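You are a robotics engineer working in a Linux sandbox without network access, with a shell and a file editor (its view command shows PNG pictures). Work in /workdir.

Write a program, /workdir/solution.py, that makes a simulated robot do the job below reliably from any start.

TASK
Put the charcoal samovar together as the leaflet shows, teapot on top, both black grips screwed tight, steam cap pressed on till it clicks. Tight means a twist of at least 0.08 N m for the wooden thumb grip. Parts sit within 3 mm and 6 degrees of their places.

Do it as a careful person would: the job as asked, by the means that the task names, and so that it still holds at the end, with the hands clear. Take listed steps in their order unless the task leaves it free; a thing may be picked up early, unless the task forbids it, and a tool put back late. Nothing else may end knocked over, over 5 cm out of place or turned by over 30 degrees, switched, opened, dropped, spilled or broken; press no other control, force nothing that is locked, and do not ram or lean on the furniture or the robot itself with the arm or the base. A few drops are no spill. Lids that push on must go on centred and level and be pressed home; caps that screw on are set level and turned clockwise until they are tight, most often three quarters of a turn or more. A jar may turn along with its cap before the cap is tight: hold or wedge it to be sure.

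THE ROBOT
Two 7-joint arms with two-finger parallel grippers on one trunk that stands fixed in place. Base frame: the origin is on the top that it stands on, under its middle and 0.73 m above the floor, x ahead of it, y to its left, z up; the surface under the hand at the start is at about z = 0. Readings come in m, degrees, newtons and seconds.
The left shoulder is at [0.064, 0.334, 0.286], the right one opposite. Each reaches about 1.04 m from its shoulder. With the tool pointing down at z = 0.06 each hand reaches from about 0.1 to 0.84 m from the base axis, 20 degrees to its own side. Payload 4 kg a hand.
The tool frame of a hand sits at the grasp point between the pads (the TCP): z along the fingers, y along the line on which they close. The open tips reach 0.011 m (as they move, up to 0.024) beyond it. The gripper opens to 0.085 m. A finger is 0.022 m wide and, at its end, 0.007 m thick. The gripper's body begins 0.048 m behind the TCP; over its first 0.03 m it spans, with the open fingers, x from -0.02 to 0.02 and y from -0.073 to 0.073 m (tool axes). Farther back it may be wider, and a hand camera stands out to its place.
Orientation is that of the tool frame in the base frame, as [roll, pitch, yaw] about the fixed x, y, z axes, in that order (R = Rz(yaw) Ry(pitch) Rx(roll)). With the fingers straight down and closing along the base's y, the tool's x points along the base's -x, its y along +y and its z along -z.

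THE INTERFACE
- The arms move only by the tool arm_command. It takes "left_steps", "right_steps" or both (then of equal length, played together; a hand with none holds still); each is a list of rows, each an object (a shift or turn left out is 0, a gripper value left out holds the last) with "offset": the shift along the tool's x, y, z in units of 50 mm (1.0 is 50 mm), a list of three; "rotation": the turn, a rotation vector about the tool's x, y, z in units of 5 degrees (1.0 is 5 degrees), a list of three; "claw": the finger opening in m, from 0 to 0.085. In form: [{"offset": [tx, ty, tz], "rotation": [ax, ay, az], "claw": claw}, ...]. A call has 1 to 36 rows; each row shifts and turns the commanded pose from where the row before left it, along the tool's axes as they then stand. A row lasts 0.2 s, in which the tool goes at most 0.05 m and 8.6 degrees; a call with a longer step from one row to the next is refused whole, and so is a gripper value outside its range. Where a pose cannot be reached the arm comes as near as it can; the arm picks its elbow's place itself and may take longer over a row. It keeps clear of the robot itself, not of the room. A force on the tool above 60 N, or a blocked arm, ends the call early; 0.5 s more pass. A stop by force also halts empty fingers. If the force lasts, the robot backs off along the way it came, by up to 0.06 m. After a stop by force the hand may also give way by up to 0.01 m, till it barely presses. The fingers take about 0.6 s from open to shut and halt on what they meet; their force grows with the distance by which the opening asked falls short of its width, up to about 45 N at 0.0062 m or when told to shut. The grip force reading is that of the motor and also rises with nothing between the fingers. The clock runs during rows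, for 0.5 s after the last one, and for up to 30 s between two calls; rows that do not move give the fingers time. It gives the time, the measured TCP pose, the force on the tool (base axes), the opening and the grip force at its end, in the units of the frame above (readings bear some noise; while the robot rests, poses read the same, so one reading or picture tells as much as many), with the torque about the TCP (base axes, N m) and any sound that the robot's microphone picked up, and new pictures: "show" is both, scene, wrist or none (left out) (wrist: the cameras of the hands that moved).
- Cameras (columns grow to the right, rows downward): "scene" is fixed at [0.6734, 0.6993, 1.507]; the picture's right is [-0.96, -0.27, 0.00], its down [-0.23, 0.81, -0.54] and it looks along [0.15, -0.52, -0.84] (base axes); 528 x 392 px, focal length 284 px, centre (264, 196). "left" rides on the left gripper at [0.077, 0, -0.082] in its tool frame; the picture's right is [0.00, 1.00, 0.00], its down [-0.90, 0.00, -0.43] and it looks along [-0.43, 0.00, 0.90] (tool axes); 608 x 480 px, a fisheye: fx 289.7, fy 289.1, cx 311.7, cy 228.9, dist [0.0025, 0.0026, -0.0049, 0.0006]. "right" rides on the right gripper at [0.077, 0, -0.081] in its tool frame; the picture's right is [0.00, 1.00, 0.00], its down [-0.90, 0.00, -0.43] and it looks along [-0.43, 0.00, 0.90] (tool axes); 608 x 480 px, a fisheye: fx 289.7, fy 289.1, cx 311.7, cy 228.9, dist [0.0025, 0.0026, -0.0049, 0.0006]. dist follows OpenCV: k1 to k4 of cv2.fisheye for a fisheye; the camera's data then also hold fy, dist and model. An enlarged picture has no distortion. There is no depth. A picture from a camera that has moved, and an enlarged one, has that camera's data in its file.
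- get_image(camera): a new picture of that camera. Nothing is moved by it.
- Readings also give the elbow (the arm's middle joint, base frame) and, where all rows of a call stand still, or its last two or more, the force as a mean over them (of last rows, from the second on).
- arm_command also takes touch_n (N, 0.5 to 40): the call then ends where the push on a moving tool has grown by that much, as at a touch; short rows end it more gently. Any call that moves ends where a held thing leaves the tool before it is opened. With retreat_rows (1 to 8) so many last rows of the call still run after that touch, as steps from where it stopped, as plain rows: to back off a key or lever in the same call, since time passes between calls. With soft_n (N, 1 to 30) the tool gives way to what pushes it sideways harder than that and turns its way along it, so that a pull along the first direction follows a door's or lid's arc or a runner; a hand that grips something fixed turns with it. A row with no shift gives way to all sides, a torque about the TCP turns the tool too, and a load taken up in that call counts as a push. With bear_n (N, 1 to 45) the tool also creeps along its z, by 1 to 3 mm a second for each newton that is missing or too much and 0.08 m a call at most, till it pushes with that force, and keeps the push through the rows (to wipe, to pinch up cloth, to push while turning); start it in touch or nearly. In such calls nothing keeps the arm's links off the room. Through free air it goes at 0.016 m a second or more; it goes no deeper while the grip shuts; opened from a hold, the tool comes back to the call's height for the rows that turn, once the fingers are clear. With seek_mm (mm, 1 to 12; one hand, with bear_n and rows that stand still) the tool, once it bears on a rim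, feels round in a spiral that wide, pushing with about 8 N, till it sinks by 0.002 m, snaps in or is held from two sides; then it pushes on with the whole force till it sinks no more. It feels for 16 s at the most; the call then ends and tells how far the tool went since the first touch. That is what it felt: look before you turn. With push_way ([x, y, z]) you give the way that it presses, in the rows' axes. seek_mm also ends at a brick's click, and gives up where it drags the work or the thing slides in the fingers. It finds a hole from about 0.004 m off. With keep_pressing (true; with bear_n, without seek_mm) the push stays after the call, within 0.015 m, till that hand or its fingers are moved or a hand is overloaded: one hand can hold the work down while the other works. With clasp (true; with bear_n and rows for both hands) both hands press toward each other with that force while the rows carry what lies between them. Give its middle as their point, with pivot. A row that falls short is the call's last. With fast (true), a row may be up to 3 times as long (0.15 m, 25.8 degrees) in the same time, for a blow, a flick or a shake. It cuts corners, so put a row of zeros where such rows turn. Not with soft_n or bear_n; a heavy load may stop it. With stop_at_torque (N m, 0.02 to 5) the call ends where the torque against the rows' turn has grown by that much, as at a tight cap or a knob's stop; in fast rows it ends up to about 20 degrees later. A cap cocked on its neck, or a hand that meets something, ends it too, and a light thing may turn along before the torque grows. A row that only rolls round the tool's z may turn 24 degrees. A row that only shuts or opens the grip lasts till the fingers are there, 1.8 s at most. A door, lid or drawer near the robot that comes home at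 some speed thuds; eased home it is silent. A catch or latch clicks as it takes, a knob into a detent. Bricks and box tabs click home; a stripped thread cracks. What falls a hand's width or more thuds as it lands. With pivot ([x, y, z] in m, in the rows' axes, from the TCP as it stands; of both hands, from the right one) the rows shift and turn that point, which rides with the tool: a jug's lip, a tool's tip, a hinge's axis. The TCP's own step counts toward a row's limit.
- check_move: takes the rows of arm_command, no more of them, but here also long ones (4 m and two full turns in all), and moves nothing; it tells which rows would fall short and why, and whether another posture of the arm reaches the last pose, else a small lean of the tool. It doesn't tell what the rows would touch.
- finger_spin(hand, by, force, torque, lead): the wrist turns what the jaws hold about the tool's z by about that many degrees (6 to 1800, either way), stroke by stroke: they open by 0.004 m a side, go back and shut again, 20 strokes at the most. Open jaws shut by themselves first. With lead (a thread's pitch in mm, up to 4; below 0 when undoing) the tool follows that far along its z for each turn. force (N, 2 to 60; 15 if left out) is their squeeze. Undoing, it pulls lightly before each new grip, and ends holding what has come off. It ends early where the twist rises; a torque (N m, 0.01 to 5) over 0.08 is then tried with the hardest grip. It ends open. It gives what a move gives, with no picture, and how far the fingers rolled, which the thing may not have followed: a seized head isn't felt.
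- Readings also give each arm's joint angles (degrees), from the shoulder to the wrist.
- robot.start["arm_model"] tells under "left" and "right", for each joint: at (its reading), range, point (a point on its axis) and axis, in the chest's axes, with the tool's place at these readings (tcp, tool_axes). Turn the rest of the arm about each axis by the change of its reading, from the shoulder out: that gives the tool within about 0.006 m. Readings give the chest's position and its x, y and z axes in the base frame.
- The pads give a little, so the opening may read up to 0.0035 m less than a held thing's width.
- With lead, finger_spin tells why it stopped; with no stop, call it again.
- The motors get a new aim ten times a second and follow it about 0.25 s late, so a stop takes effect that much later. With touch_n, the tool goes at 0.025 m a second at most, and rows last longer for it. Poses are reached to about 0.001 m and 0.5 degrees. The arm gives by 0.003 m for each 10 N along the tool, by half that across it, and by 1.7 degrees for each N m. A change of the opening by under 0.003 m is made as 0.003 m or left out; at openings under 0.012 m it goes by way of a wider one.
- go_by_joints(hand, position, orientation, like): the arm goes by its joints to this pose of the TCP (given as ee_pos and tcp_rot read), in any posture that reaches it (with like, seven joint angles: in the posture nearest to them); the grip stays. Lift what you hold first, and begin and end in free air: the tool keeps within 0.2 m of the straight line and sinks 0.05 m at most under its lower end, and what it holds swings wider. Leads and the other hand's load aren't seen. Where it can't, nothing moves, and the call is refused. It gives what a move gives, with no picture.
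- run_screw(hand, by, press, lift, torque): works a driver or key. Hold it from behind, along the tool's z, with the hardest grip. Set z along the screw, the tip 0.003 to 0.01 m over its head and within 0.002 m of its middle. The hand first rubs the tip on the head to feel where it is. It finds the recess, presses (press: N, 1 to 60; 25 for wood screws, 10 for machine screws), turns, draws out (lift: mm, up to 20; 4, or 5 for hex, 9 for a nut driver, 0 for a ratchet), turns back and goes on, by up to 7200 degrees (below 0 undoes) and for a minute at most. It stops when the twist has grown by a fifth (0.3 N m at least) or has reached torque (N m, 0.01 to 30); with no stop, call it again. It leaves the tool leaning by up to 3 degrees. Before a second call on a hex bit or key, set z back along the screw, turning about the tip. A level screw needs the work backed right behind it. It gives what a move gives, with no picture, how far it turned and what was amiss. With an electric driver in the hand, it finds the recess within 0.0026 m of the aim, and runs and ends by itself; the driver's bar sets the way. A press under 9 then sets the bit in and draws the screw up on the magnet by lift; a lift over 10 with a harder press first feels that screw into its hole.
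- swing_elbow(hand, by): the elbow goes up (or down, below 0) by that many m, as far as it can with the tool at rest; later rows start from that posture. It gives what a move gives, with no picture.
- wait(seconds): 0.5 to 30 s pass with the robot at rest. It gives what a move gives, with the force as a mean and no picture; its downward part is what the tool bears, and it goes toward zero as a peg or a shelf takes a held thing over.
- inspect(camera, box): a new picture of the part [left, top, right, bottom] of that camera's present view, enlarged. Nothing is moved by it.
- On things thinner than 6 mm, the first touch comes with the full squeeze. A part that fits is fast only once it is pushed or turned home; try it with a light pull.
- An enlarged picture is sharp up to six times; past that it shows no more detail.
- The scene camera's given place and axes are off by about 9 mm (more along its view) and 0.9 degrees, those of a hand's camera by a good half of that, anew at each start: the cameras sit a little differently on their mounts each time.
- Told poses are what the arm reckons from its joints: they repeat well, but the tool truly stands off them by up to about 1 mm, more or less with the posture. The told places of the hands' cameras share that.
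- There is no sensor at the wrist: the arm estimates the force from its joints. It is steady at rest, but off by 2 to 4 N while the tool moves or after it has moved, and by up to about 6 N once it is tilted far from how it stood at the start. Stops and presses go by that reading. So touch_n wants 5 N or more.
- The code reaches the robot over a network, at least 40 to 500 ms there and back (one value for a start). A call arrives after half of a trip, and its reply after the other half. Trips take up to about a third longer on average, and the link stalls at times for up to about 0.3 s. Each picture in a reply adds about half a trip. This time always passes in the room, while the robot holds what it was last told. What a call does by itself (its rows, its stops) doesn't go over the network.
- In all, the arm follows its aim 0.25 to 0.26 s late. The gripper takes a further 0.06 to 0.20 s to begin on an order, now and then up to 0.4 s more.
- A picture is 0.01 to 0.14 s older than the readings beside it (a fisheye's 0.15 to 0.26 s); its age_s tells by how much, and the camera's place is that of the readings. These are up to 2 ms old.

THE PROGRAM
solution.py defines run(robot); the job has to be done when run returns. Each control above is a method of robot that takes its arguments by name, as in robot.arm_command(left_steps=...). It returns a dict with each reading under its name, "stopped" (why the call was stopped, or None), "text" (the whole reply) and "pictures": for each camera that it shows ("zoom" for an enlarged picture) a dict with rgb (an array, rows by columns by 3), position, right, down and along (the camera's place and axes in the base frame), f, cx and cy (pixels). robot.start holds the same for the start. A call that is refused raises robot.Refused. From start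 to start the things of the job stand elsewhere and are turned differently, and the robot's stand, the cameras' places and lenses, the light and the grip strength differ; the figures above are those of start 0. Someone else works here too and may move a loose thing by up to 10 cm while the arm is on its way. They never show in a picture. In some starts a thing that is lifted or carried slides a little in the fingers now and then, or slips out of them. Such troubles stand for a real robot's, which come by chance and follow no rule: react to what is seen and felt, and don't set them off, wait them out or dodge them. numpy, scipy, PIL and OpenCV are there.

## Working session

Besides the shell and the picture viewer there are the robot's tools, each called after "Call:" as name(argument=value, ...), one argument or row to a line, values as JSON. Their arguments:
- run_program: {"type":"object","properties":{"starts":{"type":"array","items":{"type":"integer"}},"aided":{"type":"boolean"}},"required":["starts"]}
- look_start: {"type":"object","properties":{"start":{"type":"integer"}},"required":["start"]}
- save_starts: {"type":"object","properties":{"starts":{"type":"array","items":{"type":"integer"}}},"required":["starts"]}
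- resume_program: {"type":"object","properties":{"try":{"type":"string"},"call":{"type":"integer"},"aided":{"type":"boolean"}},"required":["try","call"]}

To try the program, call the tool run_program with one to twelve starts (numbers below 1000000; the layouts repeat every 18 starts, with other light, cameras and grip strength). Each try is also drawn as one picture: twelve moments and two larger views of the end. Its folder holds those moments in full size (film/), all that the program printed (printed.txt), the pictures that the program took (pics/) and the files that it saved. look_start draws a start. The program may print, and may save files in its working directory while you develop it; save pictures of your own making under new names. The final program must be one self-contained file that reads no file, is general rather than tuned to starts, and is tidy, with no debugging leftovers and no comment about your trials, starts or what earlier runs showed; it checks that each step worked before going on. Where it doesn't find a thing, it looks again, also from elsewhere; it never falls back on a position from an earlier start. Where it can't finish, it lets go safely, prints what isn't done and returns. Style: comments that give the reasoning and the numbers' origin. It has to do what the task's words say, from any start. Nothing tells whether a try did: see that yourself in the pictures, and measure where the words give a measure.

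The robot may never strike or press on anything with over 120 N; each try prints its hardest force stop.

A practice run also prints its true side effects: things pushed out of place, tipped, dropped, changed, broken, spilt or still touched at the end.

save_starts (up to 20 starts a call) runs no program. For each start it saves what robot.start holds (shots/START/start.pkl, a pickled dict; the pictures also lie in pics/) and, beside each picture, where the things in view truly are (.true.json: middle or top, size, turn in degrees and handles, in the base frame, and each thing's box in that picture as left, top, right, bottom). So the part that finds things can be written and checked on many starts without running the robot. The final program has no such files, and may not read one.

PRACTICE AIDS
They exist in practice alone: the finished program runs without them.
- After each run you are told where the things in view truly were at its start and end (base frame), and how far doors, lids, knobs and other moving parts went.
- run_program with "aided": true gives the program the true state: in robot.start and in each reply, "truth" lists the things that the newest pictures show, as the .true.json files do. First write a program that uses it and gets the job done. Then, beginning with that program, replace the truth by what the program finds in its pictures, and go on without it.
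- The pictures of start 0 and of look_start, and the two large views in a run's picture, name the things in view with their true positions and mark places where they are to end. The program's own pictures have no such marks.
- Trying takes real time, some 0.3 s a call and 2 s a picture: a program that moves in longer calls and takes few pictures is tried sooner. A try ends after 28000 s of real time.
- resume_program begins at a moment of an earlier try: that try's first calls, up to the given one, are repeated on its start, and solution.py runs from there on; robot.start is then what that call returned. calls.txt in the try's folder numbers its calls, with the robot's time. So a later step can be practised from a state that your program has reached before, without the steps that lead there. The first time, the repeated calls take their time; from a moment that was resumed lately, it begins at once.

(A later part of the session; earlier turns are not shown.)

```bash
cd /workdir && cat dev/src/67_find.py dev/src/70_plan.py
```

```text
# ---------------------------------------------------------------- finding things

# The ground on which parts are looked for, in the board's axes, at about the height of a part's middle.
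FIELD = np.stack(np.meshgrid(np.arange(-0.56, 0.56, CELL), np.arange(-0.27, 0.27, CELL), [0.022]), -1)[:, :, 0]


class Finder(Eyes):
    def __init__(self, robot):
        super().__init__(robot)
        self.glances = [(arm, arm.view(arm.lens)) for arm in self.arms]

    def get_bearings(self):
        """Finds the body, measures both cameras' mounts on it, then finds the board and the leaflet."""
        self.glances += [(arm, arm.glance()) for arm in self.arms]
        self.find_body([view for _, view in self.glances])
        close = []
        for arm in self.arms:
            close += [(arm, view) for view in self.calibrate(arm)]
            self.glances.append((arm, arm.glance()))
        for arm, view in self.glances + close:
            view.camera = view.told @ arm.fix
        # Only the tap tells the body's front from its back, and any one view may hide it.
        body, views = self.body, [view for _, view in close]
        body.pose = max(body.pose @ spins(2), key=lambda pose: fit(body.shape, views, pose, spread(1, 1, 0, 1), FINE).merit)
        views = [view for _, view in self.glances]
        poses = table_poses(range(0, 180, 5))
        bears_body = (np.abs(carry(inverse(poses), [self.body.pose[:3, 3]])[:, 0, :2]) < BOARD_HALF).all(1)
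        self.find_flat(self.board, BOARD_CORNERS, poses[bears_body], views)
        # The leaflet stands to be read: behind one of the board's edges, and facing the board.
        poses = table_poses(range(0, 360, 6))
        ahead, foot = (np.abs(carry(inverse(self.board.pose) @ poses, [(0, -d, 0)])[:, 0, :2]) for d in (0.25, 0))
        self.find_flat(self.leaflet, LEAFLET_CORNERS, poses[(ahead < BOARD_HALF).all(1) & (foot > BOARD_HALF).any(1)], views)

    def find_body(self, views):
        """The body is the one tall brass thing: all pictures are less pale just inside its wall than just outside."""
        shape = self.body.shape if self.body.pose is None else self.with_fittings(self.body).shape
        poses, ring = table_poses([0], BOARD_TOP), level(np.arange(12) * 30 * DEG)

        def wall(width):
            return [np.concatenate([r * ring + h * Z for h in (0.09, 0.15)]) for r in (0.08 + width, 0.071 - width)]

        for attempt in range(6):
            pose = roughly(views, wall, poses)
            arm = self.vantage(carry(pose, 0.15 * Z), 0.26, 0.12)
            view = arm.look(carry(pose, 0.15 * Z), 0.16)
            match = max((fit(shape, [view], guess, spread(15, 10, 1, 5))
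                         for guess in search(shape, view, pose @ spins(36), 0.06, 2.5 * MM, 8)),
                        key=lambda match: match.merit)
            if match.share > 0.5:
                self.move(self.body, upright(match.pose, BOARD_TOP))
                return
            views = [*views, arm.glance()]
            if attempt % 2:  # each place gets two looks
                poses = poses[apart(poses[:, :3, 3], pose[:3, 3]) > 0.06]
        raise Trouble("the body is not found")

    def keep_track_of_body(self):
        """Looks at the body from above, and finds it anew if it has been moved. Returns the arm that looked."""
        for _ in range(3):
            arm = self.vantage(carry(self.body.pose, 0.16 * Z), 0.28, 0.12)
            seen, view = self.check_body(arm, 2)
            if seen:
                return arm, view
            self.find_body([arm.glance()])
        raise Trouble("the body is not where it seems to be")

    def find_flat(self, thing, corners, poses, views):
        """Finds the board or the leaflet, and looks at it from elsewhere until another look changes nothing."""
        last, near = np.full(3, np.inf), []
        for _ in range(8):
            pose = roughly(views, lambda width: border(corners * MM, width), poses)
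            match = fit(thing.shape, views, pose, spread(10, 0, 0, 2), COARSE + FINE, pose)
            middle = carry(match.pose, thing.shape.middle)
            if apart(middle, last) < 0.03:
                # Whole pictures meet 0.3 to 0.7 of the outline at the right place, and about 0.1 at a wrong one.
                if match.share > 0.2:
                    thing.pose = match.pose
                    return
                poses = poses[apart(carry(poses, [thing.shape.middle])[:, 0], middle) > 0.05]
            last, near = middle, [self.vantage(middle, 0.42, 0.15, unlike=near).glance()]
            views += near
        raise Trouble(f"the {thing.name} is not found")

    def proposals(self, view):
        """Which cells of the field a whole picture shows well, and the spots there that nothing known explains."""
        to_camera, ground = inverse(view.camera), carry(self.board.pose, FIELD)
        known = covered(view, [carry(to_camera @ thing.pose, cloud) for thing in self.things()
                               for cloud in thing.shape.clouds], 2)
        pixels = view.project(ground)
        shown = sample(view.free * ~known, pixels, cv2.INTER_NEAREST) > 0
        # A spot near the picture's border or the fingers is left for a view that shows the whole of it.
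        whole = sample(cv2.erode(view.free, np.ones((51, 51), np.uint8)), pixels, cv2.INTER_NEAREST) > 0
        near = shown & whole & (angle_between(view.camera[:3, 3] - ground, Z) < 40 * DEG)
        return near, [(contrast, ground[tuple(cell)])
                      for contrast, cell in blobs(sample(log_colours(view.rgb, 0.7), pixels), shown) if near[tuple(cell)]]

    def find(self, wanted, around=None):
        """Looks over the table, from around outward, until the wanted things have been found."""
        ground = carry(self.board.pose, FIELD)
        beyond = np.linalg.norm(np.maximum(np.abs(FIELD[..., :2]) - BOARD_HALF, 0), axis=2)
        likely = np.exp(-beyond / 0.04) * (1 if around is None else np.exp(-apart(ground, around) / 0.1))
        for faintest, distance in ((0.2, 0.33), (0.12, 0.27), (0.07, 0.3)):
            unseen = likely.copy()
            for _ in range(10):
                if all(thing.pose is not None for thing in wanted):
                    return
                taken = self.gap(ground[::4, ::4, None] + np.outer([0, 0.06, 0.12], Z), self.things()) < 0.02
                unseen *= ~np.kron(taken, np.ones((4, 4), bool))[:len(unseen)]
                worth = cv2.GaussianBlur(unseen, (0, 0), 0.07 / CELL) * (unseen > 0) * self.random.uniform(0.9, 1, unseen.shape)
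                point = ground[np.unravel_index(worth.argmax(), worth.shape)]
                unseen[apart(ground, point) < 0.04] = 0
                arm = self.vantage(point, distance, 0.1)
                view, tried = arm.glance(), []
                near, spots = self.proposals(view)
                unseen[near] = 0
                while any(thing.pose is None for thing in wanted):
                    spots = [spot for spot in spots if spot[0] > faintest and all(apart(spot[1], p) > 0.02 for p in tried)]
                    if not spots or len(tried) > 11:
                        break
                    tried.append(spots[0][1])
                    if self.identify(arm, tried[-1]):
                        spots = self.proposals(view)[1]

    def identify(self, arm, point):
        """Looks closely at a spot, for the two large parts first. Returns whether a missing thing was found there."""
        for large, radius in ((True, 0.13), (False, 0.07)):
            missing = [thing for thing in (*self.parts, self.peg) if thing.pose is None and thing.large == large]
            if missing:
                view = arm.look(point, radius)
                match, thing = max(((self.recognise(thing, view, point), thing) for thing in missing),
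                                   key=lambda pair: pair[0].merit * pair[0].sure)
                if match.sure:
                    thing.pose = match.pose
                    return True
        return False

    def recognise(self, thing, view, point):
        """The best fit of a thing that rests on the ground and covers point: standing, upside down, or anyhow."""
        shape, eye = thing.shape, view.camera[:3, 3]
        scale = view.f / np.linalg.norm(point - eye)
        blur = np.clip(shape.radius / 18, 1 * MM, 3 * MM)
        widths = np.geomspace(max(0.1 * shape.radius * scale, 4), 1.5, 7)
        if thing.large:
            groups = [([Z], 36, 3), (directions(80)[1:6], 12, 3)]  # these can only be picked up when nearly upright
        else:
            groups = [([Z], 36, 3), ([-Z], 12, 1), (directions(200 if thing.round else 110)[1:-1], 10, 14)]
        self.aim([view], thing, shift(point - shape.middle))
        finalists = [Match(shift(point), 0, 0)]
        for axes, count, keep in groups:
            turns = spins(1) if thing.round else spins(count)[:count // len(thing.turns)]
            ways = (np.array([swing(Z, axis) for axis in axes])[:, None] @ turns).reshape(-1, 4, 4)
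            found = search(shape, view, shift(point) @ ways @ shift(-shape.middle), 0.8 * shape.radius + 6 * MM, blur, keep)
            if len(axes) == 1:
                found = [frame((swing(pose[:3, 2], axes[0]) @ pose)[:3, :3], pose[:3, 3]) for pose in found]
            rough = [self.rest_fit(thing, view, there, widths, 9) for pose in found for there in self.settled(thing, pose, eye)]
            rough = [match for match in rough if self.covers(thing, view, match.pose, point)]
            if rough:
                pose = max(rough, key=lambda match: match.merit).pose
                match = self.rest_fit(thing, view, pose, FINE)
                if thing.large and match.share > 0.4:
                    match = self.rest_fit(thing, view, self.spun(thing, [view], match.pose), FINE)
                finalists.append(match)
        return max(finalists, key=lambda match: match.worth)

    def examine(self, arm, part):
        """Looks at a loose part from where the hand is, and brings its pose up to date or forgets it."""
        view = arm.look(part.middle, part.shape.radius + 20 * MM)
        anew = self.recognise(part, view, part.middle)
        same = self.rest_fit(part, view, part.pose)
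        match = anew if anew.sure and anew.worth > 1.03 * same.worth else same
        if match.share < 0.45:
            part.forget()
            raise Trouble("it is no longer where it was")
        part.pose = nearest(match.pose @ (spins(360) if part.round else part.turns), part.pose)

    def settled(self, thing, pose, eye):
        """The pose slid along the line of sight until the thing rests on the board, or on the table beside it."""
        ray = carry(pose, thing.shape.middle) - eye
        for height in (BOARD_TOP, 0):
            there = shift(ray * (height - carry(pose, thing.shape.cloud)[:, 2].min()) / ray[2]) @ pose
            borne = self.ground(carry(there, thing.shape.middle), 4 * MM) > 0
            points = carry(there, thing.shape.cloud)
            if borne if height else (points[:, 2] - self.ground(points, -4 * MM)).min() > -4 * MM:
                yield there

    def rest_fit(self, thing, view, pose, widths=COARSE + FINE, spacing=5):
        """Fits a thing that rests on the ground: one that stands flat has a known height and no tilt."""
        allowed = spread(4, 0.3, 0, 0 if thing.round else 8) if is_flat(pose) else spread(4, 2, 8, 8)
        match = fit(thing.shape, [view], pose, allowed, widths, shift(carry(pose, thing.shape.middle[2] * Z)), spacing=spacing)
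        # Resting on the ground tells its distance better than its size in the picture does.
        for there in self.settled(thing, match.pose, view.camera[:3, 3]):
            if alike(there, match.pose, 5 * MM, 1 * DEG):
                return match._replace(pose=there)
        return match

    def covers(self, thing, view, pose, point):
        """Whether the thing has room at pose, most of it would be in the picture, and in front of point or near it."""
        if self.gap(carry(pose, thing.shape.cloud), self.things(thing)) < -6 * MM:
            return False
        pixels = view.project(carry(pose, thing.shape.cloud))
        beside = -cv2.pointPolygonTest(cv2.convexHull(pixels.astype(np.float32)), view.project(point), True)
        return view.sees(pixels).mean() > 0.6 and beside < 8 * MM * view.f / np.linalg.norm(point - view.camera[:3, 3])


# ---------------------------------------------------------------- choosing a grasp

HOVER = 60 * MM  # the hand looks from this far over its grasp: the tips then clear the tallest part by 40 mm
ABOVE = 15 * MM  # a load waits this far over the height at which it could first touch
SPARE, SEAT_SPARE = 14 * MM, 8 * MM  # how much wider than the part the fingers come and go: on the board, at a seat
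MOST_LEAN = 74 * DEG  # beyond this the wrist would touch the table
SEAT_LEAN = 39 * DEG  # up to here the camera still sees the seat, and the hand keeps clear of the samovar
MOST_TIP = 75 * DEG  # one grasp tips a part by this much at ease: from 45 degrees of lean to 30 the other way

Target = namedtuple("Target", "poses any_spin entry drop lean spare is_seat")
Plan = namedtuple("Plan", "cost arm grasp width target")


def grasp_table(part):
    """Ways to pinch a part: tool poses in its axes, widths, costs, and families that differ only on the pad."""
    lean, across, deep = (v.ravel() for v in np.meshgrid(np.arange(-170, 181, 10), np.arange(-9, 10, 3) * MM,
                                                         np.arange(-4, 14) * MM))
    table = []
    for number, hold in enumerate(part.holds):
        width = hold.width * MM
        tip = tip_reach(width)
        line = np.outer(np.arange(hold.low + 0.25, hold.high, 0.5), Z * MM)
        aside = shift(hold.x * MM * X) @ hold.turns
        tools = (shift(line.mean(0)) @ turn(np.outer(lean * DEG, Y)) @ DOWN
                 @ shift(np.column_stack([across, 0 * deep, deep - tip])))
        x, _, z = np.moveaxis(carry(inverse(tools), line), -1, 0)
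        # bite is the length (mm) of the held stretch that lies on the pad; near the pad's edge it counts less.
        bite = 0.5 * np.clip(np.minimum(PAD_HALF - np.abs(x), tip - z) / (2.5 * MM), 0, 1).sum(1)
        depth = np.where(np.abs(x) < PAD_HALF, tip - z, 0).max(1)
        room = [part.shape.distance(carry(aside[0] @ tools, tip_points(width) + ahead * Z).reshape(-1, 3))
                .reshape(len(tools), -1).min(1) for ahead in (0, 1 * MM)]
        good = (bite >= min(2.5, 0.9 * (hold.high - hold.low))) & (room[0] > 1 * MM)
        cost = (5 / np.clip(bite, 1, 10) + 0.15 * (room[1] < 1 * MM) + 12 * np.abs(across) + 8 * np.abs(deep)
                + 1.5 * number + 60 * np.maximum(4.5 * MM - depth, 0))
        for k, spin in enumerate(aside):
            table.append((spin @ tools[good], np.full(good.sum(), width), cost[good],
                          (number * 100 + k) * 1000 + lean[good]))
    return [np.concatenate(column) for column in zip(*table)]


def tools_at(target, grasps):
    """The tool's pose for each grasp (rows) as it lets go at each of the target's poses (columns)."""
    if target.any_spin:
        grasps = standing((0, 0, 0), np.pi / 2 - heading(grasps[:, :3, 1])) @ grasps
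    return raised(target.poses, target.drop)[None] @ grasps[:, None]


def gets_past(part, grasp, tool, width, spare):
    """Whether the opened hand clears the part itself on its way straight down to tool, or straight up from there."""
    hand = np.concatenate([carry(tool, hand_points(width + 3 * MM, 6)), *carry(
        raised(tool, np.linspace(0.1, 0.7, 4) * HOVER), hand_points(width + spare - 4 * MM, 6))])
    return part.shape.distance(carry(grasp @ inverse(tool), hand)).min() > 0.3 * MM


class Planner(Finder):
    def __init__(self, robot):
        super().__init__(robot)
        self.grasps = {part: grasp_table(part) for part in self.parts}

    def awkwardness(self, arm, tools, lift):
        """The cost of tool poses that the hand has to come down to from lift above."""
        cost = (arm.strain(tools) + arm.strain(raised(tools, lift))) / 2 + (lean_of(tools) / (35 * DEG)) ** 2
        for other, pose in self.refused:
            if other is arm:
                alike = np.abs((tools - pose) * (1, 1, 1, 8)).max((-1, -2)) < 0.35
                cost = np.where(alike, np.inf, cost)
        return cost

    def tightness(self, arm, tool, width, spare, lift, part):
        """The cost of how near the hand comes to other things on its way down to tool; infinite if it touches."""
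        wide = min(width + spare, OPEN)
        for spacing, steps in ((25, 1), (6, 4)):  # a few points rule out most poses quickly
            points = np.concatenate([carry(tool, hand_points(width, spacing)), arm.forearm_points(tool),
                                     *carry(raised(tool, np.linspace(0, lift, steps)), hand_points(wide, spacing))])
            gap = self.gap(points, self.things(part))
            # A plan leaves a millimetre for the part to lie otherwise in the fingers than was meant.
            if min(gap, self.height(points)) < (0.2 if arm.load else 1.2) * MM:
                return np.inf
        return 4 * MM / (gap + 1 * MM)

    def placing(self, arm, part, grasp, width, target):
        """The best of the target's poses for this grasp, as its cost and the tool's pose."""
        tools = tools_at(target, grasp[None])[0]
        costs = self.awkwardness(arm, tools, target.entry + ABOVE) + np.where(lean_of(tools) > target.lean, np.inf, 0)
        if arm.load:
            costs += 0.15 * np.linalg.norm(rotation_vector(inverse(arm.pose) @ tools), axis=1)
        best = np.inf, None
        for tried, k in enumerate(np.argsort(costs)[:100]):
            if costs[k] + 0.13 < best[0] and (arm.load or tried < 2 or best[1] is None):
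                cost = costs[k] + self.tightness(arm, tools[k], width, target.spare, target.entry + ABOVE, part)
                best = min(best, (cost, tools[k]), key=lambda choice: choice[0])
        return best

    def plan_for(self, part, target):
        """The best arm and grasp to take the part from where it is to the target, or None."""
        grasps, widths, costs, families = self.grasps[part]
        keep = np.flatnonzero(lean_of(part.pose @ grasps) < MOST_LEAN)
        # All the target's poses are as high as its first two, and tilted like one of these.
        at_goal = tools_at(target._replace(poses=target.poses[:2]), grasps[keep])
        at_goal = at_goal[np.arange(len(keep)), lean_of(at_goal).argmin(1)]
        fine = lean_of(at_goal) <= target.lean
        keep, at_goal = keep[fine], at_goal[fine]
        costs = costs.copy()
        for width in np.unique(widths[keep]):
            these = widths[keep] == width
            corners = np.concatenate([tip_points(w)[[0, 8, 9, 10, 11, 19, 20, 21]] for w in (width, width + SPARE)])
            here, there = carry(part.pose @ grasps[keep[these]], corners), carry(at_goal[these], corners)
            room = np.min([self.height(here), self.height(there), self.gap(here, self.things(part))], 0)
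            costs[keep[these]] += np.where(room < 1.3 * MM, np.inf, 0.6 * MM / np.maximum(room, 1 * MM))
        keep = keep[np.argsort(costs[keep])]
        keep = keep[np.unique(families[keep], return_index=True)[1]]
        choices = []
        for arm in self.arms if len(keep) else ():
            taking = costs[keep] + self.awkwardness(arm, part.pose @ grasps[keep], HOVER)
            taking += 0.3 * np.linalg.norm(arm.pose[:3, 3] - part.pose[:3, 3])
            leaving = self.awkwardness(arm, tools_at(target, grasps[keep]), target.entry + ABOVE).min(1)
            choices += [(a + b, a, arm, g) for a, b, g in zip(taking, leaving, keep) if np.isfinite(a + b)]
        plans = []
        # The costly check of the whole hand goes to the likeliest choices only, until eight have passed it.
        for least, taking, arm, g in sorted(choices, key=lambda choice: choice[0]):
            if len(plans) == 8 or any(least + 0.3 > plan.cost for plan in plans):
                break
            tool = part.pose @ grasps[g]
            cost = taking + self.tightness(arm, tool, widths[g], SPARE, HOVER, part)
            if np.isfinite(cost) and gets_past(part, grasps[g], tool, widths[g], SPARE):
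                leaving, tool = self.placing(arm, part, grasps[g], widths[g], target)
                if np.isfinite(leaving) and gets_past(part, grasps[g], tool, widths[g], target.spare):
                    plans.append(Plan(cost + leaving, arm, grasps[g], widths[g], target))
        return min(plans, key=lambda plan: plan.cost, default=None)

    def seat_target(self, part):
        """The part's seats. In a stack, the play of each part is used to lean it back toward the body's axis."""
        seats = part.seats()
        if part.host.round:
            seats = shift(np.clip((part.due() - seats[0])[:3, 3] / 2, -0.5 * MM, 0.5 * MM) * (1, 1, 0)) @ seats
        return Target(seats, part.round, part.entry, part.drop, SEAT_LEAN, SEAT_SPARE, True)

    def rest_target(self, part, tilt):
        """Free places on the board to leave the part at that tilt, in easy reach of an arm that also reaches its seat."""
        grid = np.stack(np.meshgrid(np.arange(-0.4, 0.41, 0.02), np.arange(-0.11, 0.12, 0.02), [BOARD_TOP]), -1)
        spots = carry(self.board.pose, grid.reshape(-1, 3))
        ring = level(np.arange(12) * 30 * DEG)
        room = self.gap(spots[:, None] + np.concatenate([r * ring + h * Z for h in (0.015, 0.08, 0.13)
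                                                         for r in (0.01, part.shape.radius + 0.02)]), self.things(part))
        seat = part.seats()[0, :3, 3] + (part.entry + 0.05) * Z
        ease = [sum(arm.strain(tool_pose(p, heading(p - arm.shoulder))) for p in (spots + 0.03 * Z, seat))
                for arm in self.arms]
        cost = np.minimum(np.min(ease, 0), 9) + 30 * MM / np.maximum(room, 0.1 * MM) + 2 * apart(spots, part.middle)
        cost += 8 * np.maximum(0.32 - spots[:, 0], 0)  # close to the robot, its arms are in each other's way
        chosen = []
        while len(chosen) < 8:
            chosen.append(spots[cost.argmin()])
            cost[apart(spots, chosen[-1]) < 0.06] += 9
        poses = (shift(np.array(chosen))[:, None] @ spins(12)).reshape(-1, 4, 4)
        if tilt > 40 * DEG:
            # It will be stood up by a hand that leans over from its top end, so it has to point a way that allows that.
            tools = poses[:, None] @ tool_pose(0.03 * Z, np.array([np.pi, 0]), np.outer([50, 30], DEG * Y))
            ease = np.min([(arm.strain(tools) + arm.strain(raised(tools, HOVER))).sum(1) for arm in self.arms], 0)
            ease += 30 * (FAR - self.gap(carry(tools[:, 0], hand_points(OPEN, 14)), self.things(part)))
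            poses = poses[np.argsort(ease)[:40]]
        _, y, z = (part.shape.cloud - part.shape.middle[2] * Z).T
        ways = (standing((np.abs(y) * np.sin(tilt) - z * np.cos(tilt)).max() * Z, np.array([0, np.pi]))
                @ turn(np.outer([tilt, -tilt], Y)) @ shift(-part.shape.middle[2] * Z))
        return Target((poses[:, None] @ ways).reshape(-1, 4, 4), True, 30 * MM, 1.5 * MM * (tilt > 0), MOST_LEAN, SPARE, False)

    def targets(self, part):
        """Where a part may go next, the best first: its seat, a rest from which it falls nearer to upright, any rest."""
        yield self.seat_target(part)
        tilt = angle_between(part.pose[:3, 2], Z)
        # The key stands on a narrow end, and would not right itself.
        less = [0] if part is self.key else np.arange(max(tilt - MOST_TIP, 0), tilt, 15 * DEG)
        for goal in (*less, tilt):
            yield self.rest_target(part, goal)

    def plan(self, part):
        for target in self.targets(part):
            plan = self.plan_for(part, target)
            if plan:
                return plan
        raise Trouble("no grasp is within reach")
```

```bash
cd /workdir && cat dev/src/80_handle.py dev/src/30_parts.py dev/src/35_hand.py
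```

```text
# ---------------------------------------------------------------- taking a part and putting it down

TOUCH = 7  # N: the force reading is off by up to 4 N while the tool moves


class Handler(Planner):
    def approach(self, part):
        """Brings a hand over the part. Returns a plan that still suits the part as it is seen from there."""
        for attempt in range(6):
            plan, planned = self.plan(part), part.pose
            tool = planned @ plan.grasp
            if not self.reach(plan.arm, raised(tool, HOVER), [tool]):
                self.refused.append((plan.arm, tool))
                continue
            self.examine(plan.arm, part)
            if alike(planned, part.pose, (3 + attempt) * MM, (5 + 2 * attempt) * DEG):
                return plan
        raise Trouble("no grasp works out")

    def pinch(self, part, plan, opening):
        """Lowers the hand from over its grasp, and shuts it on the part."""
        arm, tool = plan.arm, part.pose @ plan.grasp
        arm.fingers(plan.width + SPARE)
        if arm.sink(tool, HOVER - 15 * MM, 0, 5 * MM, TOUCH + 3):
            if arm.pose[2, 3] > tool[2, 3] + 3 * MM:
                self.refused.append((arm, tool))
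                raise Trouble("the fingers met something on the way down")
            arm.slide(raised(arm.pose, 1.5 * MM))
        arm.fingers(opening)
        # The pads give, so the opening may read up to 3.5 mm under the width.
        if not max(plan.width - 4 * MM, 1 * MM) < arm.opening < plan.width + 2 * MM:
            raise Trouble("the fingers did not close on it")

    def take(self, part):
        """Picks the part up. Returns the arm, and the target that the grasp was chosen for."""
        plan = self.approach(part)
        arm = plan.arm
        self.pinch(part, plan, 0)
        arm.load, arm.held = part, inverse(arm.pose) @ part.pose
        arm.slide(raised(arm.pose, HOVER), 15 * MM)
        self.check_load(arm)
        return arm, plan.target

    def let_go(self, arm, spare=SEAT_SPARE):
        """Opens the fingers a little, rises clear and opens them wide."""
        if arm.load:
            arm.load.pose = arm.pose @ arm.held
        arm.load = None
        arm.fingers(arm.opening + spare)
        arm.slide(raised(arm.pose, HOVER))
        arm.fingers(OPEN)

    def tool_for(self, arm, target):
        tool = self.placing(arm, arm.load, inverse(arm.held), arm.opening, target)[1]
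        if tool is None:
            raise Trouble("the hand cannot bring it to its place as it is held")
        return tool

    def stop_beside(self, arm, over, mouth, radius):
        """Takes the load beside the tool pose over, to where the camera sees past it and steeply down on mouth."""
        view = View(arm.lens)
        view.told = view.camera = MOUNT
        hide_hand(view, arm.opening)
        view.free[covered(view, [carry(inverse(MOUNT) @ arm.held, cloud) for cloud in arm.load.shape.clouds], 8)] = 0
        steps = np.arange(-0.14, 0.15, 0.02)
        offsets = np.stack(np.meshgrid(steps, steps, [0, 0.03, 0.07]), -1).reshape(-1, 3)
        stops = shift(offsets) @ over
        eyes = (stops @ MOUNT)[:, :3, 3]
        rings = mouth + np.concatenate([r * level(np.arange(12) * 30 * DEG) for r in (radius / 3, radius)])
        shown = view.sees(view.project(carry(inverse(stops), rings))).mean(1)
        cost = (5 * (1 - shown) + (angle_between(eyes - mouth, Z) / (35 * DEG)) ** 2
                + 5 * np.linalg.norm(offsets, axis=1) + arm.strain(stops))
        clear = (stops[k] for k in np.argsort(cost) if np.isfinite(cost[k])
                 and self.gap(np.linspace(mouth + 0.03 * unit(eyes[k] - mouth), eyes[k], 25), self.things()) > 8 * MM
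                 and self.gap(arm.bulk(stops[k]), self.things()) > 12 * MM)
        if not any(self.reach(arm, stop, [over]) for stop in itertools.islice(clear, 3)):
            raise Trouble("no way leads to its place")

    def check_seat(self, arm):
        """Measures the load's seat with the camera that also measures the load, so that its errors cancel."""
        part = arm.load
        over = raised(self.tool_for(arm, self.seat_target(part)), part.entry + ABOVE)
        mouth, radius = carry(part.seats()[0], part.entry * Z), part.shape.high[1] + 12 * MM
        self.stop_beside(arm, over, mouth, radius - 8 * MM)
        # From so near, the handles hardly show, so the body's heading is taken as known.
        wide = self.check_body(arm, 0.2)[1]
        mouth = carry(part.seats()[0], part.entry * Z)
        # The body is measured alone here, as the cover has 0.5 mm of play on it.
        turning, alone = (0.2, True) if part.host is self.body else (24, False)
        if not self.check_standing(part.host, [arm.look(mouth, radius), wide], 5 * MM, turning, alone):
            part.host.doubted = True
            raise Trouble(f"the {part.host.name} is no longer where it was")

    def line_up(self, arm, target, watch):
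        """Brings the load to just over the target, and again if it has slid on the way. Returns the tool's goal."""
        for _ in range(3):
            held, tool = arm.held, self.tool_for(arm, target)
            if not self.reach(arm, raised(tool, target.entry + ABOVE), [tool]):
                self.refused.append((arm, tool))
                continue
            if watch:
                self.check_load(arm)
            if alike(held, arm.held, 4 * MM, 4 * DEG):
                return nearest(tools_at(target, inverse(arm.held)[None])[0], tool)
        raise Trouble("it does not get in line with its place")

    def put(self, arm, target, watch=True):
        """Lowers the load until it touches. If it catches on a rim, it is lifted and tried again a little aside."""
        for offset in [np.zeros(3)] * 2 + list(0.9 * MM * level(np.arange(4) * 90 * DEG)):
            tool = shift(offset) @ self.line_up(arm, target, watch)
            # Heights are good to 1 mm on a seat. A harder push would drag the part aside, as the arm yields.
            arm.sink(tool, target.entry + 8 * MM, 0 if target.drop else -1.5 * MM, 2 * MM, TOUCH)
            if arm.pose[2, 3] - tool[2, 3] < (arm.load.proud + 2 * MM if target.is_seat else 6 * MM):
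                return
            arm.slide(raised(tool, target.entry + ABOVE))
            if not target.is_seat:  # something lies there unseen
                elsewhere = apart(target.poses[:, :3, 3], (tool @ arm.held)[:3, 3]) > 40 * MM
                target = target._replace(poses=target.poses[elsewhere])
        raise Trouble("it does not go in")

    def set_down(self, arm, target, watch=True):
        """Leaves the load at a place of rest, and looks how it has settled there."""
        part = arm.load
        self.put(arm, target, watch)
        self.let_go(arm, target.spare)
        part.pose = raised(part.pose, -target.drop)
        self.examine(arm, part)

    def free_hand(self, arm):
        """Leaves the hand empty, open and in free air, whatever it was doing."""
        part = arm.load
        if part:
            arm.slide(raised(arm.pose, 30 * MM))
            part.pose = arm.pose @ arm.held
        if part and arm.opening < 1 * MM:
            arm.load = None
            if apart(part.pose[:3, 3], part.seats()[0, :3, 3]) < 15 * MM:  # it may have dropped right into place
                part.suppose_seated()
            else:
                part.forget()
        if arm.load:
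            targets = (self.rest_target(part, tilt * DEG) for tilt in range(0, 181, 15))
            fitting = (target for target in targets
                       if self.placing(arm, part, inverse(arm.held), arm.opening, target)[1] is not None)
            target = next(fitting, None)
            if not target:
                raise Trouble("there is no place to put it down")
            self.set_down(arm, target, watch=False)
        if arm.opening < OPEN - 3 * MM:
            self.let_go(arm)


# ---------------------------------------------------------------- the samovar set (mm, measured from pictures)

BOARD_TOP = 12 * MM
BOARD_HALF = np.array([460, 165]) * MM

# An upright stretch, on the part's axis or x beside it, that the pads may pinch in any of turns about it.
Hold = namedtuple("Hold", "low high width turns x", defaults=[spins(24), 0])


class Thing:
    """Something on the table. pose (foot of its axis, z up along it) is None until it has been found."""

    def __init__(self, name, shape, pose=None):
        self.name, self.shape, self.pose = name, shape, pose
        self.round, self.large = len(shape.pieces) == 1, shape.radius > 50 * MM
        self.turns = spins(1)  # the turns about its axis in which it is as good as in any other
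        self.members = {self}  # the things that its shape takes in
        self.doubted = False  # it has to be looked at before its pose is trusted

    @property
    def middle(self):
        return carry(self.pose, self.shape.middle)


class Part(Thing):
    """A loose part and where it belongs: at seat in its host's axes, in any of turns about its own axis.

    It first meets the host entry mm above that and is let go drop mm above it. A part that has to be screwed or
    pressed home comes to rest proud mm above its seat at first.
    """

    def __init__(self, name, shape, holds, host, seat, entry, turns=spins(24), drop=0, proud=0):
        super().__init__(name, shape)
        self.holds, self.host, self.seat, self.turns = holds, host, shift(np.array(seat) * MM), turns
        self.entry, self.drop, self.proud = entry * MM, drop * MM, proud * MM
        self.mounted = self.fast = False  # it has been put on its seat; it has been screwed or pressed home there
        self.last_seen, self.placings, self.strokes = None, 0, 0

    @property
    def done(self):
        return self.mounted and not self.doubted and (self.fast or not self.proud)

    def forget(self):
        self.last_seen, self.pose, self.mounted, self.doubted = self.middle, None, False, False

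    def suppose_seated(self):
        self.pose, self.mounted, self.doubted = self.seats()[0], True, True

    def due(self):
        """Where it belongs if every part under it sits exactly."""
        return (self.host.due() if isinstance(self.host, Part) else self.host.pose) @ self.seat

    def seats(self):
        """Its places on the host as that stands. A round host may stand in any turn, so the body's heading counts."""
        footing = self.host.pose
        if self.host.round:
            footing = standing(footing[:3, 3], heading(self.due()[:3, 0]))
        return footing @ self.seat @ self.turns


def samovar_set():
    """The body, and the loose parts in the leaflet's order. The tap points along -y, the handles lie on the x axis."""
    body = Thing("samovar body", Shape(
        [lathe([67.8, 85, 71.4, 85, 71.4, 152, 73.4, 153.5, 71.9, 165, 67.8, 165]),
         lathe([15.8, 60, 19, 60, 19, 200, 15.8, 200]),
         lathe([0, 70, 11, 70, 11, 98, 7.2, 98, 6.1, 96.8, 6.1, 76, 0, 76], (0, -100, 0)),
         rod((98, -23.7, 145), (98, 23.7, 145), 7.1), rod((-98, -23.7, 145), (-98, 23.7, 145), 7.1)],
        [lathe([0, 48, 40, 50, 58, 60, 68, 74, 71, 85, 67.8, 85, 55, 66, 0, 62]),
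         rod((0, -70, 84), (0, -91, 84), 6.3), *bent_rod([(0, -109, 82), (0, -122, 82), (0, -128, 77), (0, -130, 60)], 4.6)],
        blocks=[block((-52, -52, 0), (52, 52, 50)), block((66, -30, 120), (102, 30, 146)),
                block((-102, -30, 120), (-66, 30, 146))]))
    bow = [lathe([4.45, 0, 5.7, -2.17, 8.2, -2.17, 9.45, 0, 8.2, 2.17, 5.7, 2.17], at, Y)
           for at in ((-8, 0, 38), (8, 0, 38), (0, 0, 50))]
    key = Part("tap key", Shape([lathe([0, 0, 4, 0, 5.5, 1.5, 5.5, 20, 9, 20, 9, 24, 4, 24, 4, 32, 0, 32]), *bow],
                                blunt=65),
               [Hold(53, 59, 4.3, spins(2)), Hold(36, 40, 34.9, spins(4)[1::2])],
               body, (0, -100, 78), 20, spins(2))
    studs = [lathe([0, 11, 2.4, 11, 2.4, 18.6, 1.5, 19.4, 0, 19.4], (x, 0, 0)) for x in (-55, 55)]
    vent = lathe([0, 11, 4.2, 11, 4.2, 18.8, 0, 18.8], (0, -55, 0))
    cover = Part("ring cover", Shape([lathe([19.8, 5.5, 65.4, 5.5, 65.4, 0, 67.3, 0, 67.3, 5.5, 74, 5.5, 74, 8.5,
                                             60, 11.6, 25, 11.6, 25, 25.6, 19.8, 25.6]), *studs, vent]),
                 [Hold(13, 25.6, 50)], body, (0, 0, 159.5), 36, spins(1))
    grips = [Part(f"{side} thumb grip", Shape([lathe([2.75, 0, 8, 0, 6.3, 6, 10.7, 11, 11.5, 21, 8, 25.1, 0, 26,
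                                                      0, 10, 2.75, 10])]),
                  [Hold(14, 21.1, 23)], cover, (x, 0, 11.6), 7.8, proud=2) for side, x in (("left", -55), ("right", 55))]
    cap = Part("steam cap", Shape([lathe([5.3, 0, 8, 0, 8, 14, 5, 17, 0, 17, 0, 12, 4.5, 12, 4.5, 1])]),
               [Hold(0, 14, 16)], cover, (0, -55, 11.6), 7.2, proud=5)
    damper = Part("chimney damper", Shape([lathe([0, 0, 14.2, 0, 15.2, 1, 15.2, 8, 18.5, 8, 18.5, 11, 7, 11, 7, 23,
                                                  5, 25, 0, 25])]),
                  [Hold(11, 23, 14), Hold(8, 11, 37)], body, (0, 0, 192), 8)
    crown = Part("teapot crown", Shape([lathe([20.4, 0, 23.5, 0, 23.5, 18, 29, 30, 29, 46, 25.7, 46, 25.05, 40,
                                               20.4, 40])]),
                 [Hold(30, 46, 58)], body, (0, 0, 185), 18)
    handle = [(x, 0, z) for x, z in ((-35, 50), (-55.4, 54.7), (-63.5, 52.5), (-68.4, 45.3), (-68.1, 33.4), (-62, 25.3),
                                     (-39, 21.6))]
    spout = [(41, 0, 26.7), (56, 0, 34.3), (62.4, 0, 54.3), (70, 0, 62)]
    pot = Part("brewing teapot", Shape([lathe([0, 0, 24, 0, 24, 4, 30, 10, 39.3, 20, 42.7, 27, 43.4, 34, 42.2, 41,
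                                               37.3, 48, 33.4, 53.5, 26, 59, 26, 64, 21.9, 64, 21.9, 57, 34, 45, 38.5, 33,
                                               35, 21, 24, 9, 0, 5])],
                                       bent_rod(handle, 4.6) + bent_rod(spout, 5.1)),
               [Hold(21, 31, 9.5, spins(2)[1:], -60)], crown, (0, 0, 40), 6, spins(1))
    infuser = Part("leaf infuser", Shape([lathe([0, 0, 18.8, 0, 20.8, 2, 20.8, 35, 25.5, 35, 25.5, 37, 18.1, 37,
                                                 18.1, 3, 0, 3])]),
                   [Hold(35, 37, 51), Hold(2, 30, 41.6)], pot, (0, 0, 29), 35, drop=5)
    lid = Part("teapot cover", Shape([lathe([0, 0, 16.5, 0, 17.7, 1.2, 17.7, 7, 25.5, 7, 25.5, 10, 7, 16, 7, 26,
                                             4, 29, 0, 29])]),
               [Hold(16, 26, 14), Hold(7, 10, 51)], infuser, (0, 0, 30), 7)
    return body, [key, cover, *grips, cap, damper, crown, pot, infuser, lid]


BOARD_CORNERS = np.array([(-460, -165, 12), (460, -165, 12), (460, 165, 12), (-460, 165, 12)])
LEAFLET_CORNERS = np.array([(-210, 0, 5), (210, 0, 5), (210, 153, 264.5), (-210, 153, 264.5)])


def furnishings():
    """The board, the wooden peg that stands on it, and the leaflet; origins lie on the table, x along the long side."""
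    board = Shape(wires=list(zip(BOARD_CORNERS, np.roll(BOARD_CORNERS, 1, 0))),
                  blocks=[block(BOARD_CORNERS[0] * (1, 1, 0), BOARD_CORNERS[2])])
    peg = Shape([lathe([0, 0, 12, 0, 12, 24, 7.1, 24, 6.1, 23, 6.1, 4, 0, 4])])
    leaflet = Shape(wires=list(zip(LEAFLET_CORNERS, np.roll(LEAFLET_CORNERS, 1, 0))),
                    blocks=[block((-214, -0.5, 0), (214, 40, 305), shift(5 * MM * Z) @ turn(-X * 30.5 * DEG))])
    return Thing("board", board), Thing("peg", peg), Thing("leaflet", leaflet)


# ---------------------------------------------------------------- the hand's outline (tool axes)

OPEN = 0.085
DOWN = turn(Y * np.pi)
MOUNT = frame(np.column_stack([Y, unit([-0.9028, 0, -0.43]), unit([-0.43, 0, 0.9028])]), (0.0769, 0, -0.0818))
PAD_HALF, PAD_LENGTH = 11 * MM, 37.5 * MM


def tip_reach(opening):
    """How far the finger tips stand beyond the TCP: the pads swing on 57 mm links, from 11 mm (open) to 24 mm."""
    return np.sqrt(0.05715 ** 2 - (opening / 2 - 0.0049) ** 2) - 0.0326


def hand_bars(opening):
    """The hand as bars, in mm: the two ends (y, z) of the middle line, half the width, and the span in x."""
    face, tip = opening / 2 / MM, tip_reach(opening) / MM
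    joint, elbow = (face + 8, tip - 45), (face + 26, tip - 50)
    finger = [((face + 3.3, tip), (face + 3.3, tip - 37.5), 3.3, -11, 11),
              ((face + 10, tip - 6), (face + 10, tip - 42), 3.5, -7.5, 7.5),
              ((face + 7, tip - 38), (12.7, -80), 7, -19, 19),
              (joint, (face + 32, tip - 50), 7, -13.5, 13.5),
              (elbow, (63, -108 + 1.4 * tip), 7, -14, 14)]
    mirrored = [((-a[0], a[1]), (-b[0], b[1]), *rest) for a, b, *rest in finger]
    return finger + mirrored + [((0, -46), (0, -78), 27, -17, 17), ((0, -78), (0, -140), 40, -36, 36)]


# The wrist, the camera, and the block on the other side.
UNSEEN_BARS = [((0, -140), (0, -300), 43, -43, 43), ((0, -72), (0, -126), 20, 36, 90), ((0, -78), (0, -140), 16, -52, -36)]


def bar_points(bar, gap):
    """Points on a bar's surface, at most gap (mm) apart."""
    a, b, half, x0, x1 = np.array(bar[0], float), np.array(bar[1], float), *bar[2:]
    counts = [int(size / gap) + 2 for size in (np.linalg.norm(b - a), 2 * half, x1 - x0)]
    grid = np.stack(np.meshgrid(*[np.linspace(0, 1, n) for n in counts]), -1).reshape(-1, 3)
    s, t, u = grid[((grid == 0) | (grid == 1)).any(1)].T
    flat = a + s[:, None] * (b - a) + (2 * t[:, None] - 1) * half * (unit(b - a) @ [[0, 1], [-1, 0]])
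    return np.column_stack([x0 + u * (x1 - x0), flat]) * MM


@functools.lru_cache(64)
def hand_points(opening, gap):
    """Points on the hand's surface: gap (mm) apart on the fingers, twice that on the bulkier pieces behind them."""
    return np.concatenate([bar_points(bar, gap if bar[2] < 10 else 2 * gap) for bar in hand_bars(opening) + UNSEEN_BARS])


def tip_points(opening):
    """Points on the pads' ends, where a grasp is tightest; the inner ones keep 1.5 mm off what is pinched."""
    across = np.linspace(-PAD_HALF, PAD_HALF, 9)
    return np.array([(x, side * (opening / 2 + depth * MM), tip_reach(opening))
                     for side in (-1, 1) for depth, xs in ((1.5, across), (6.6, across[::8])) for x in xs])
```

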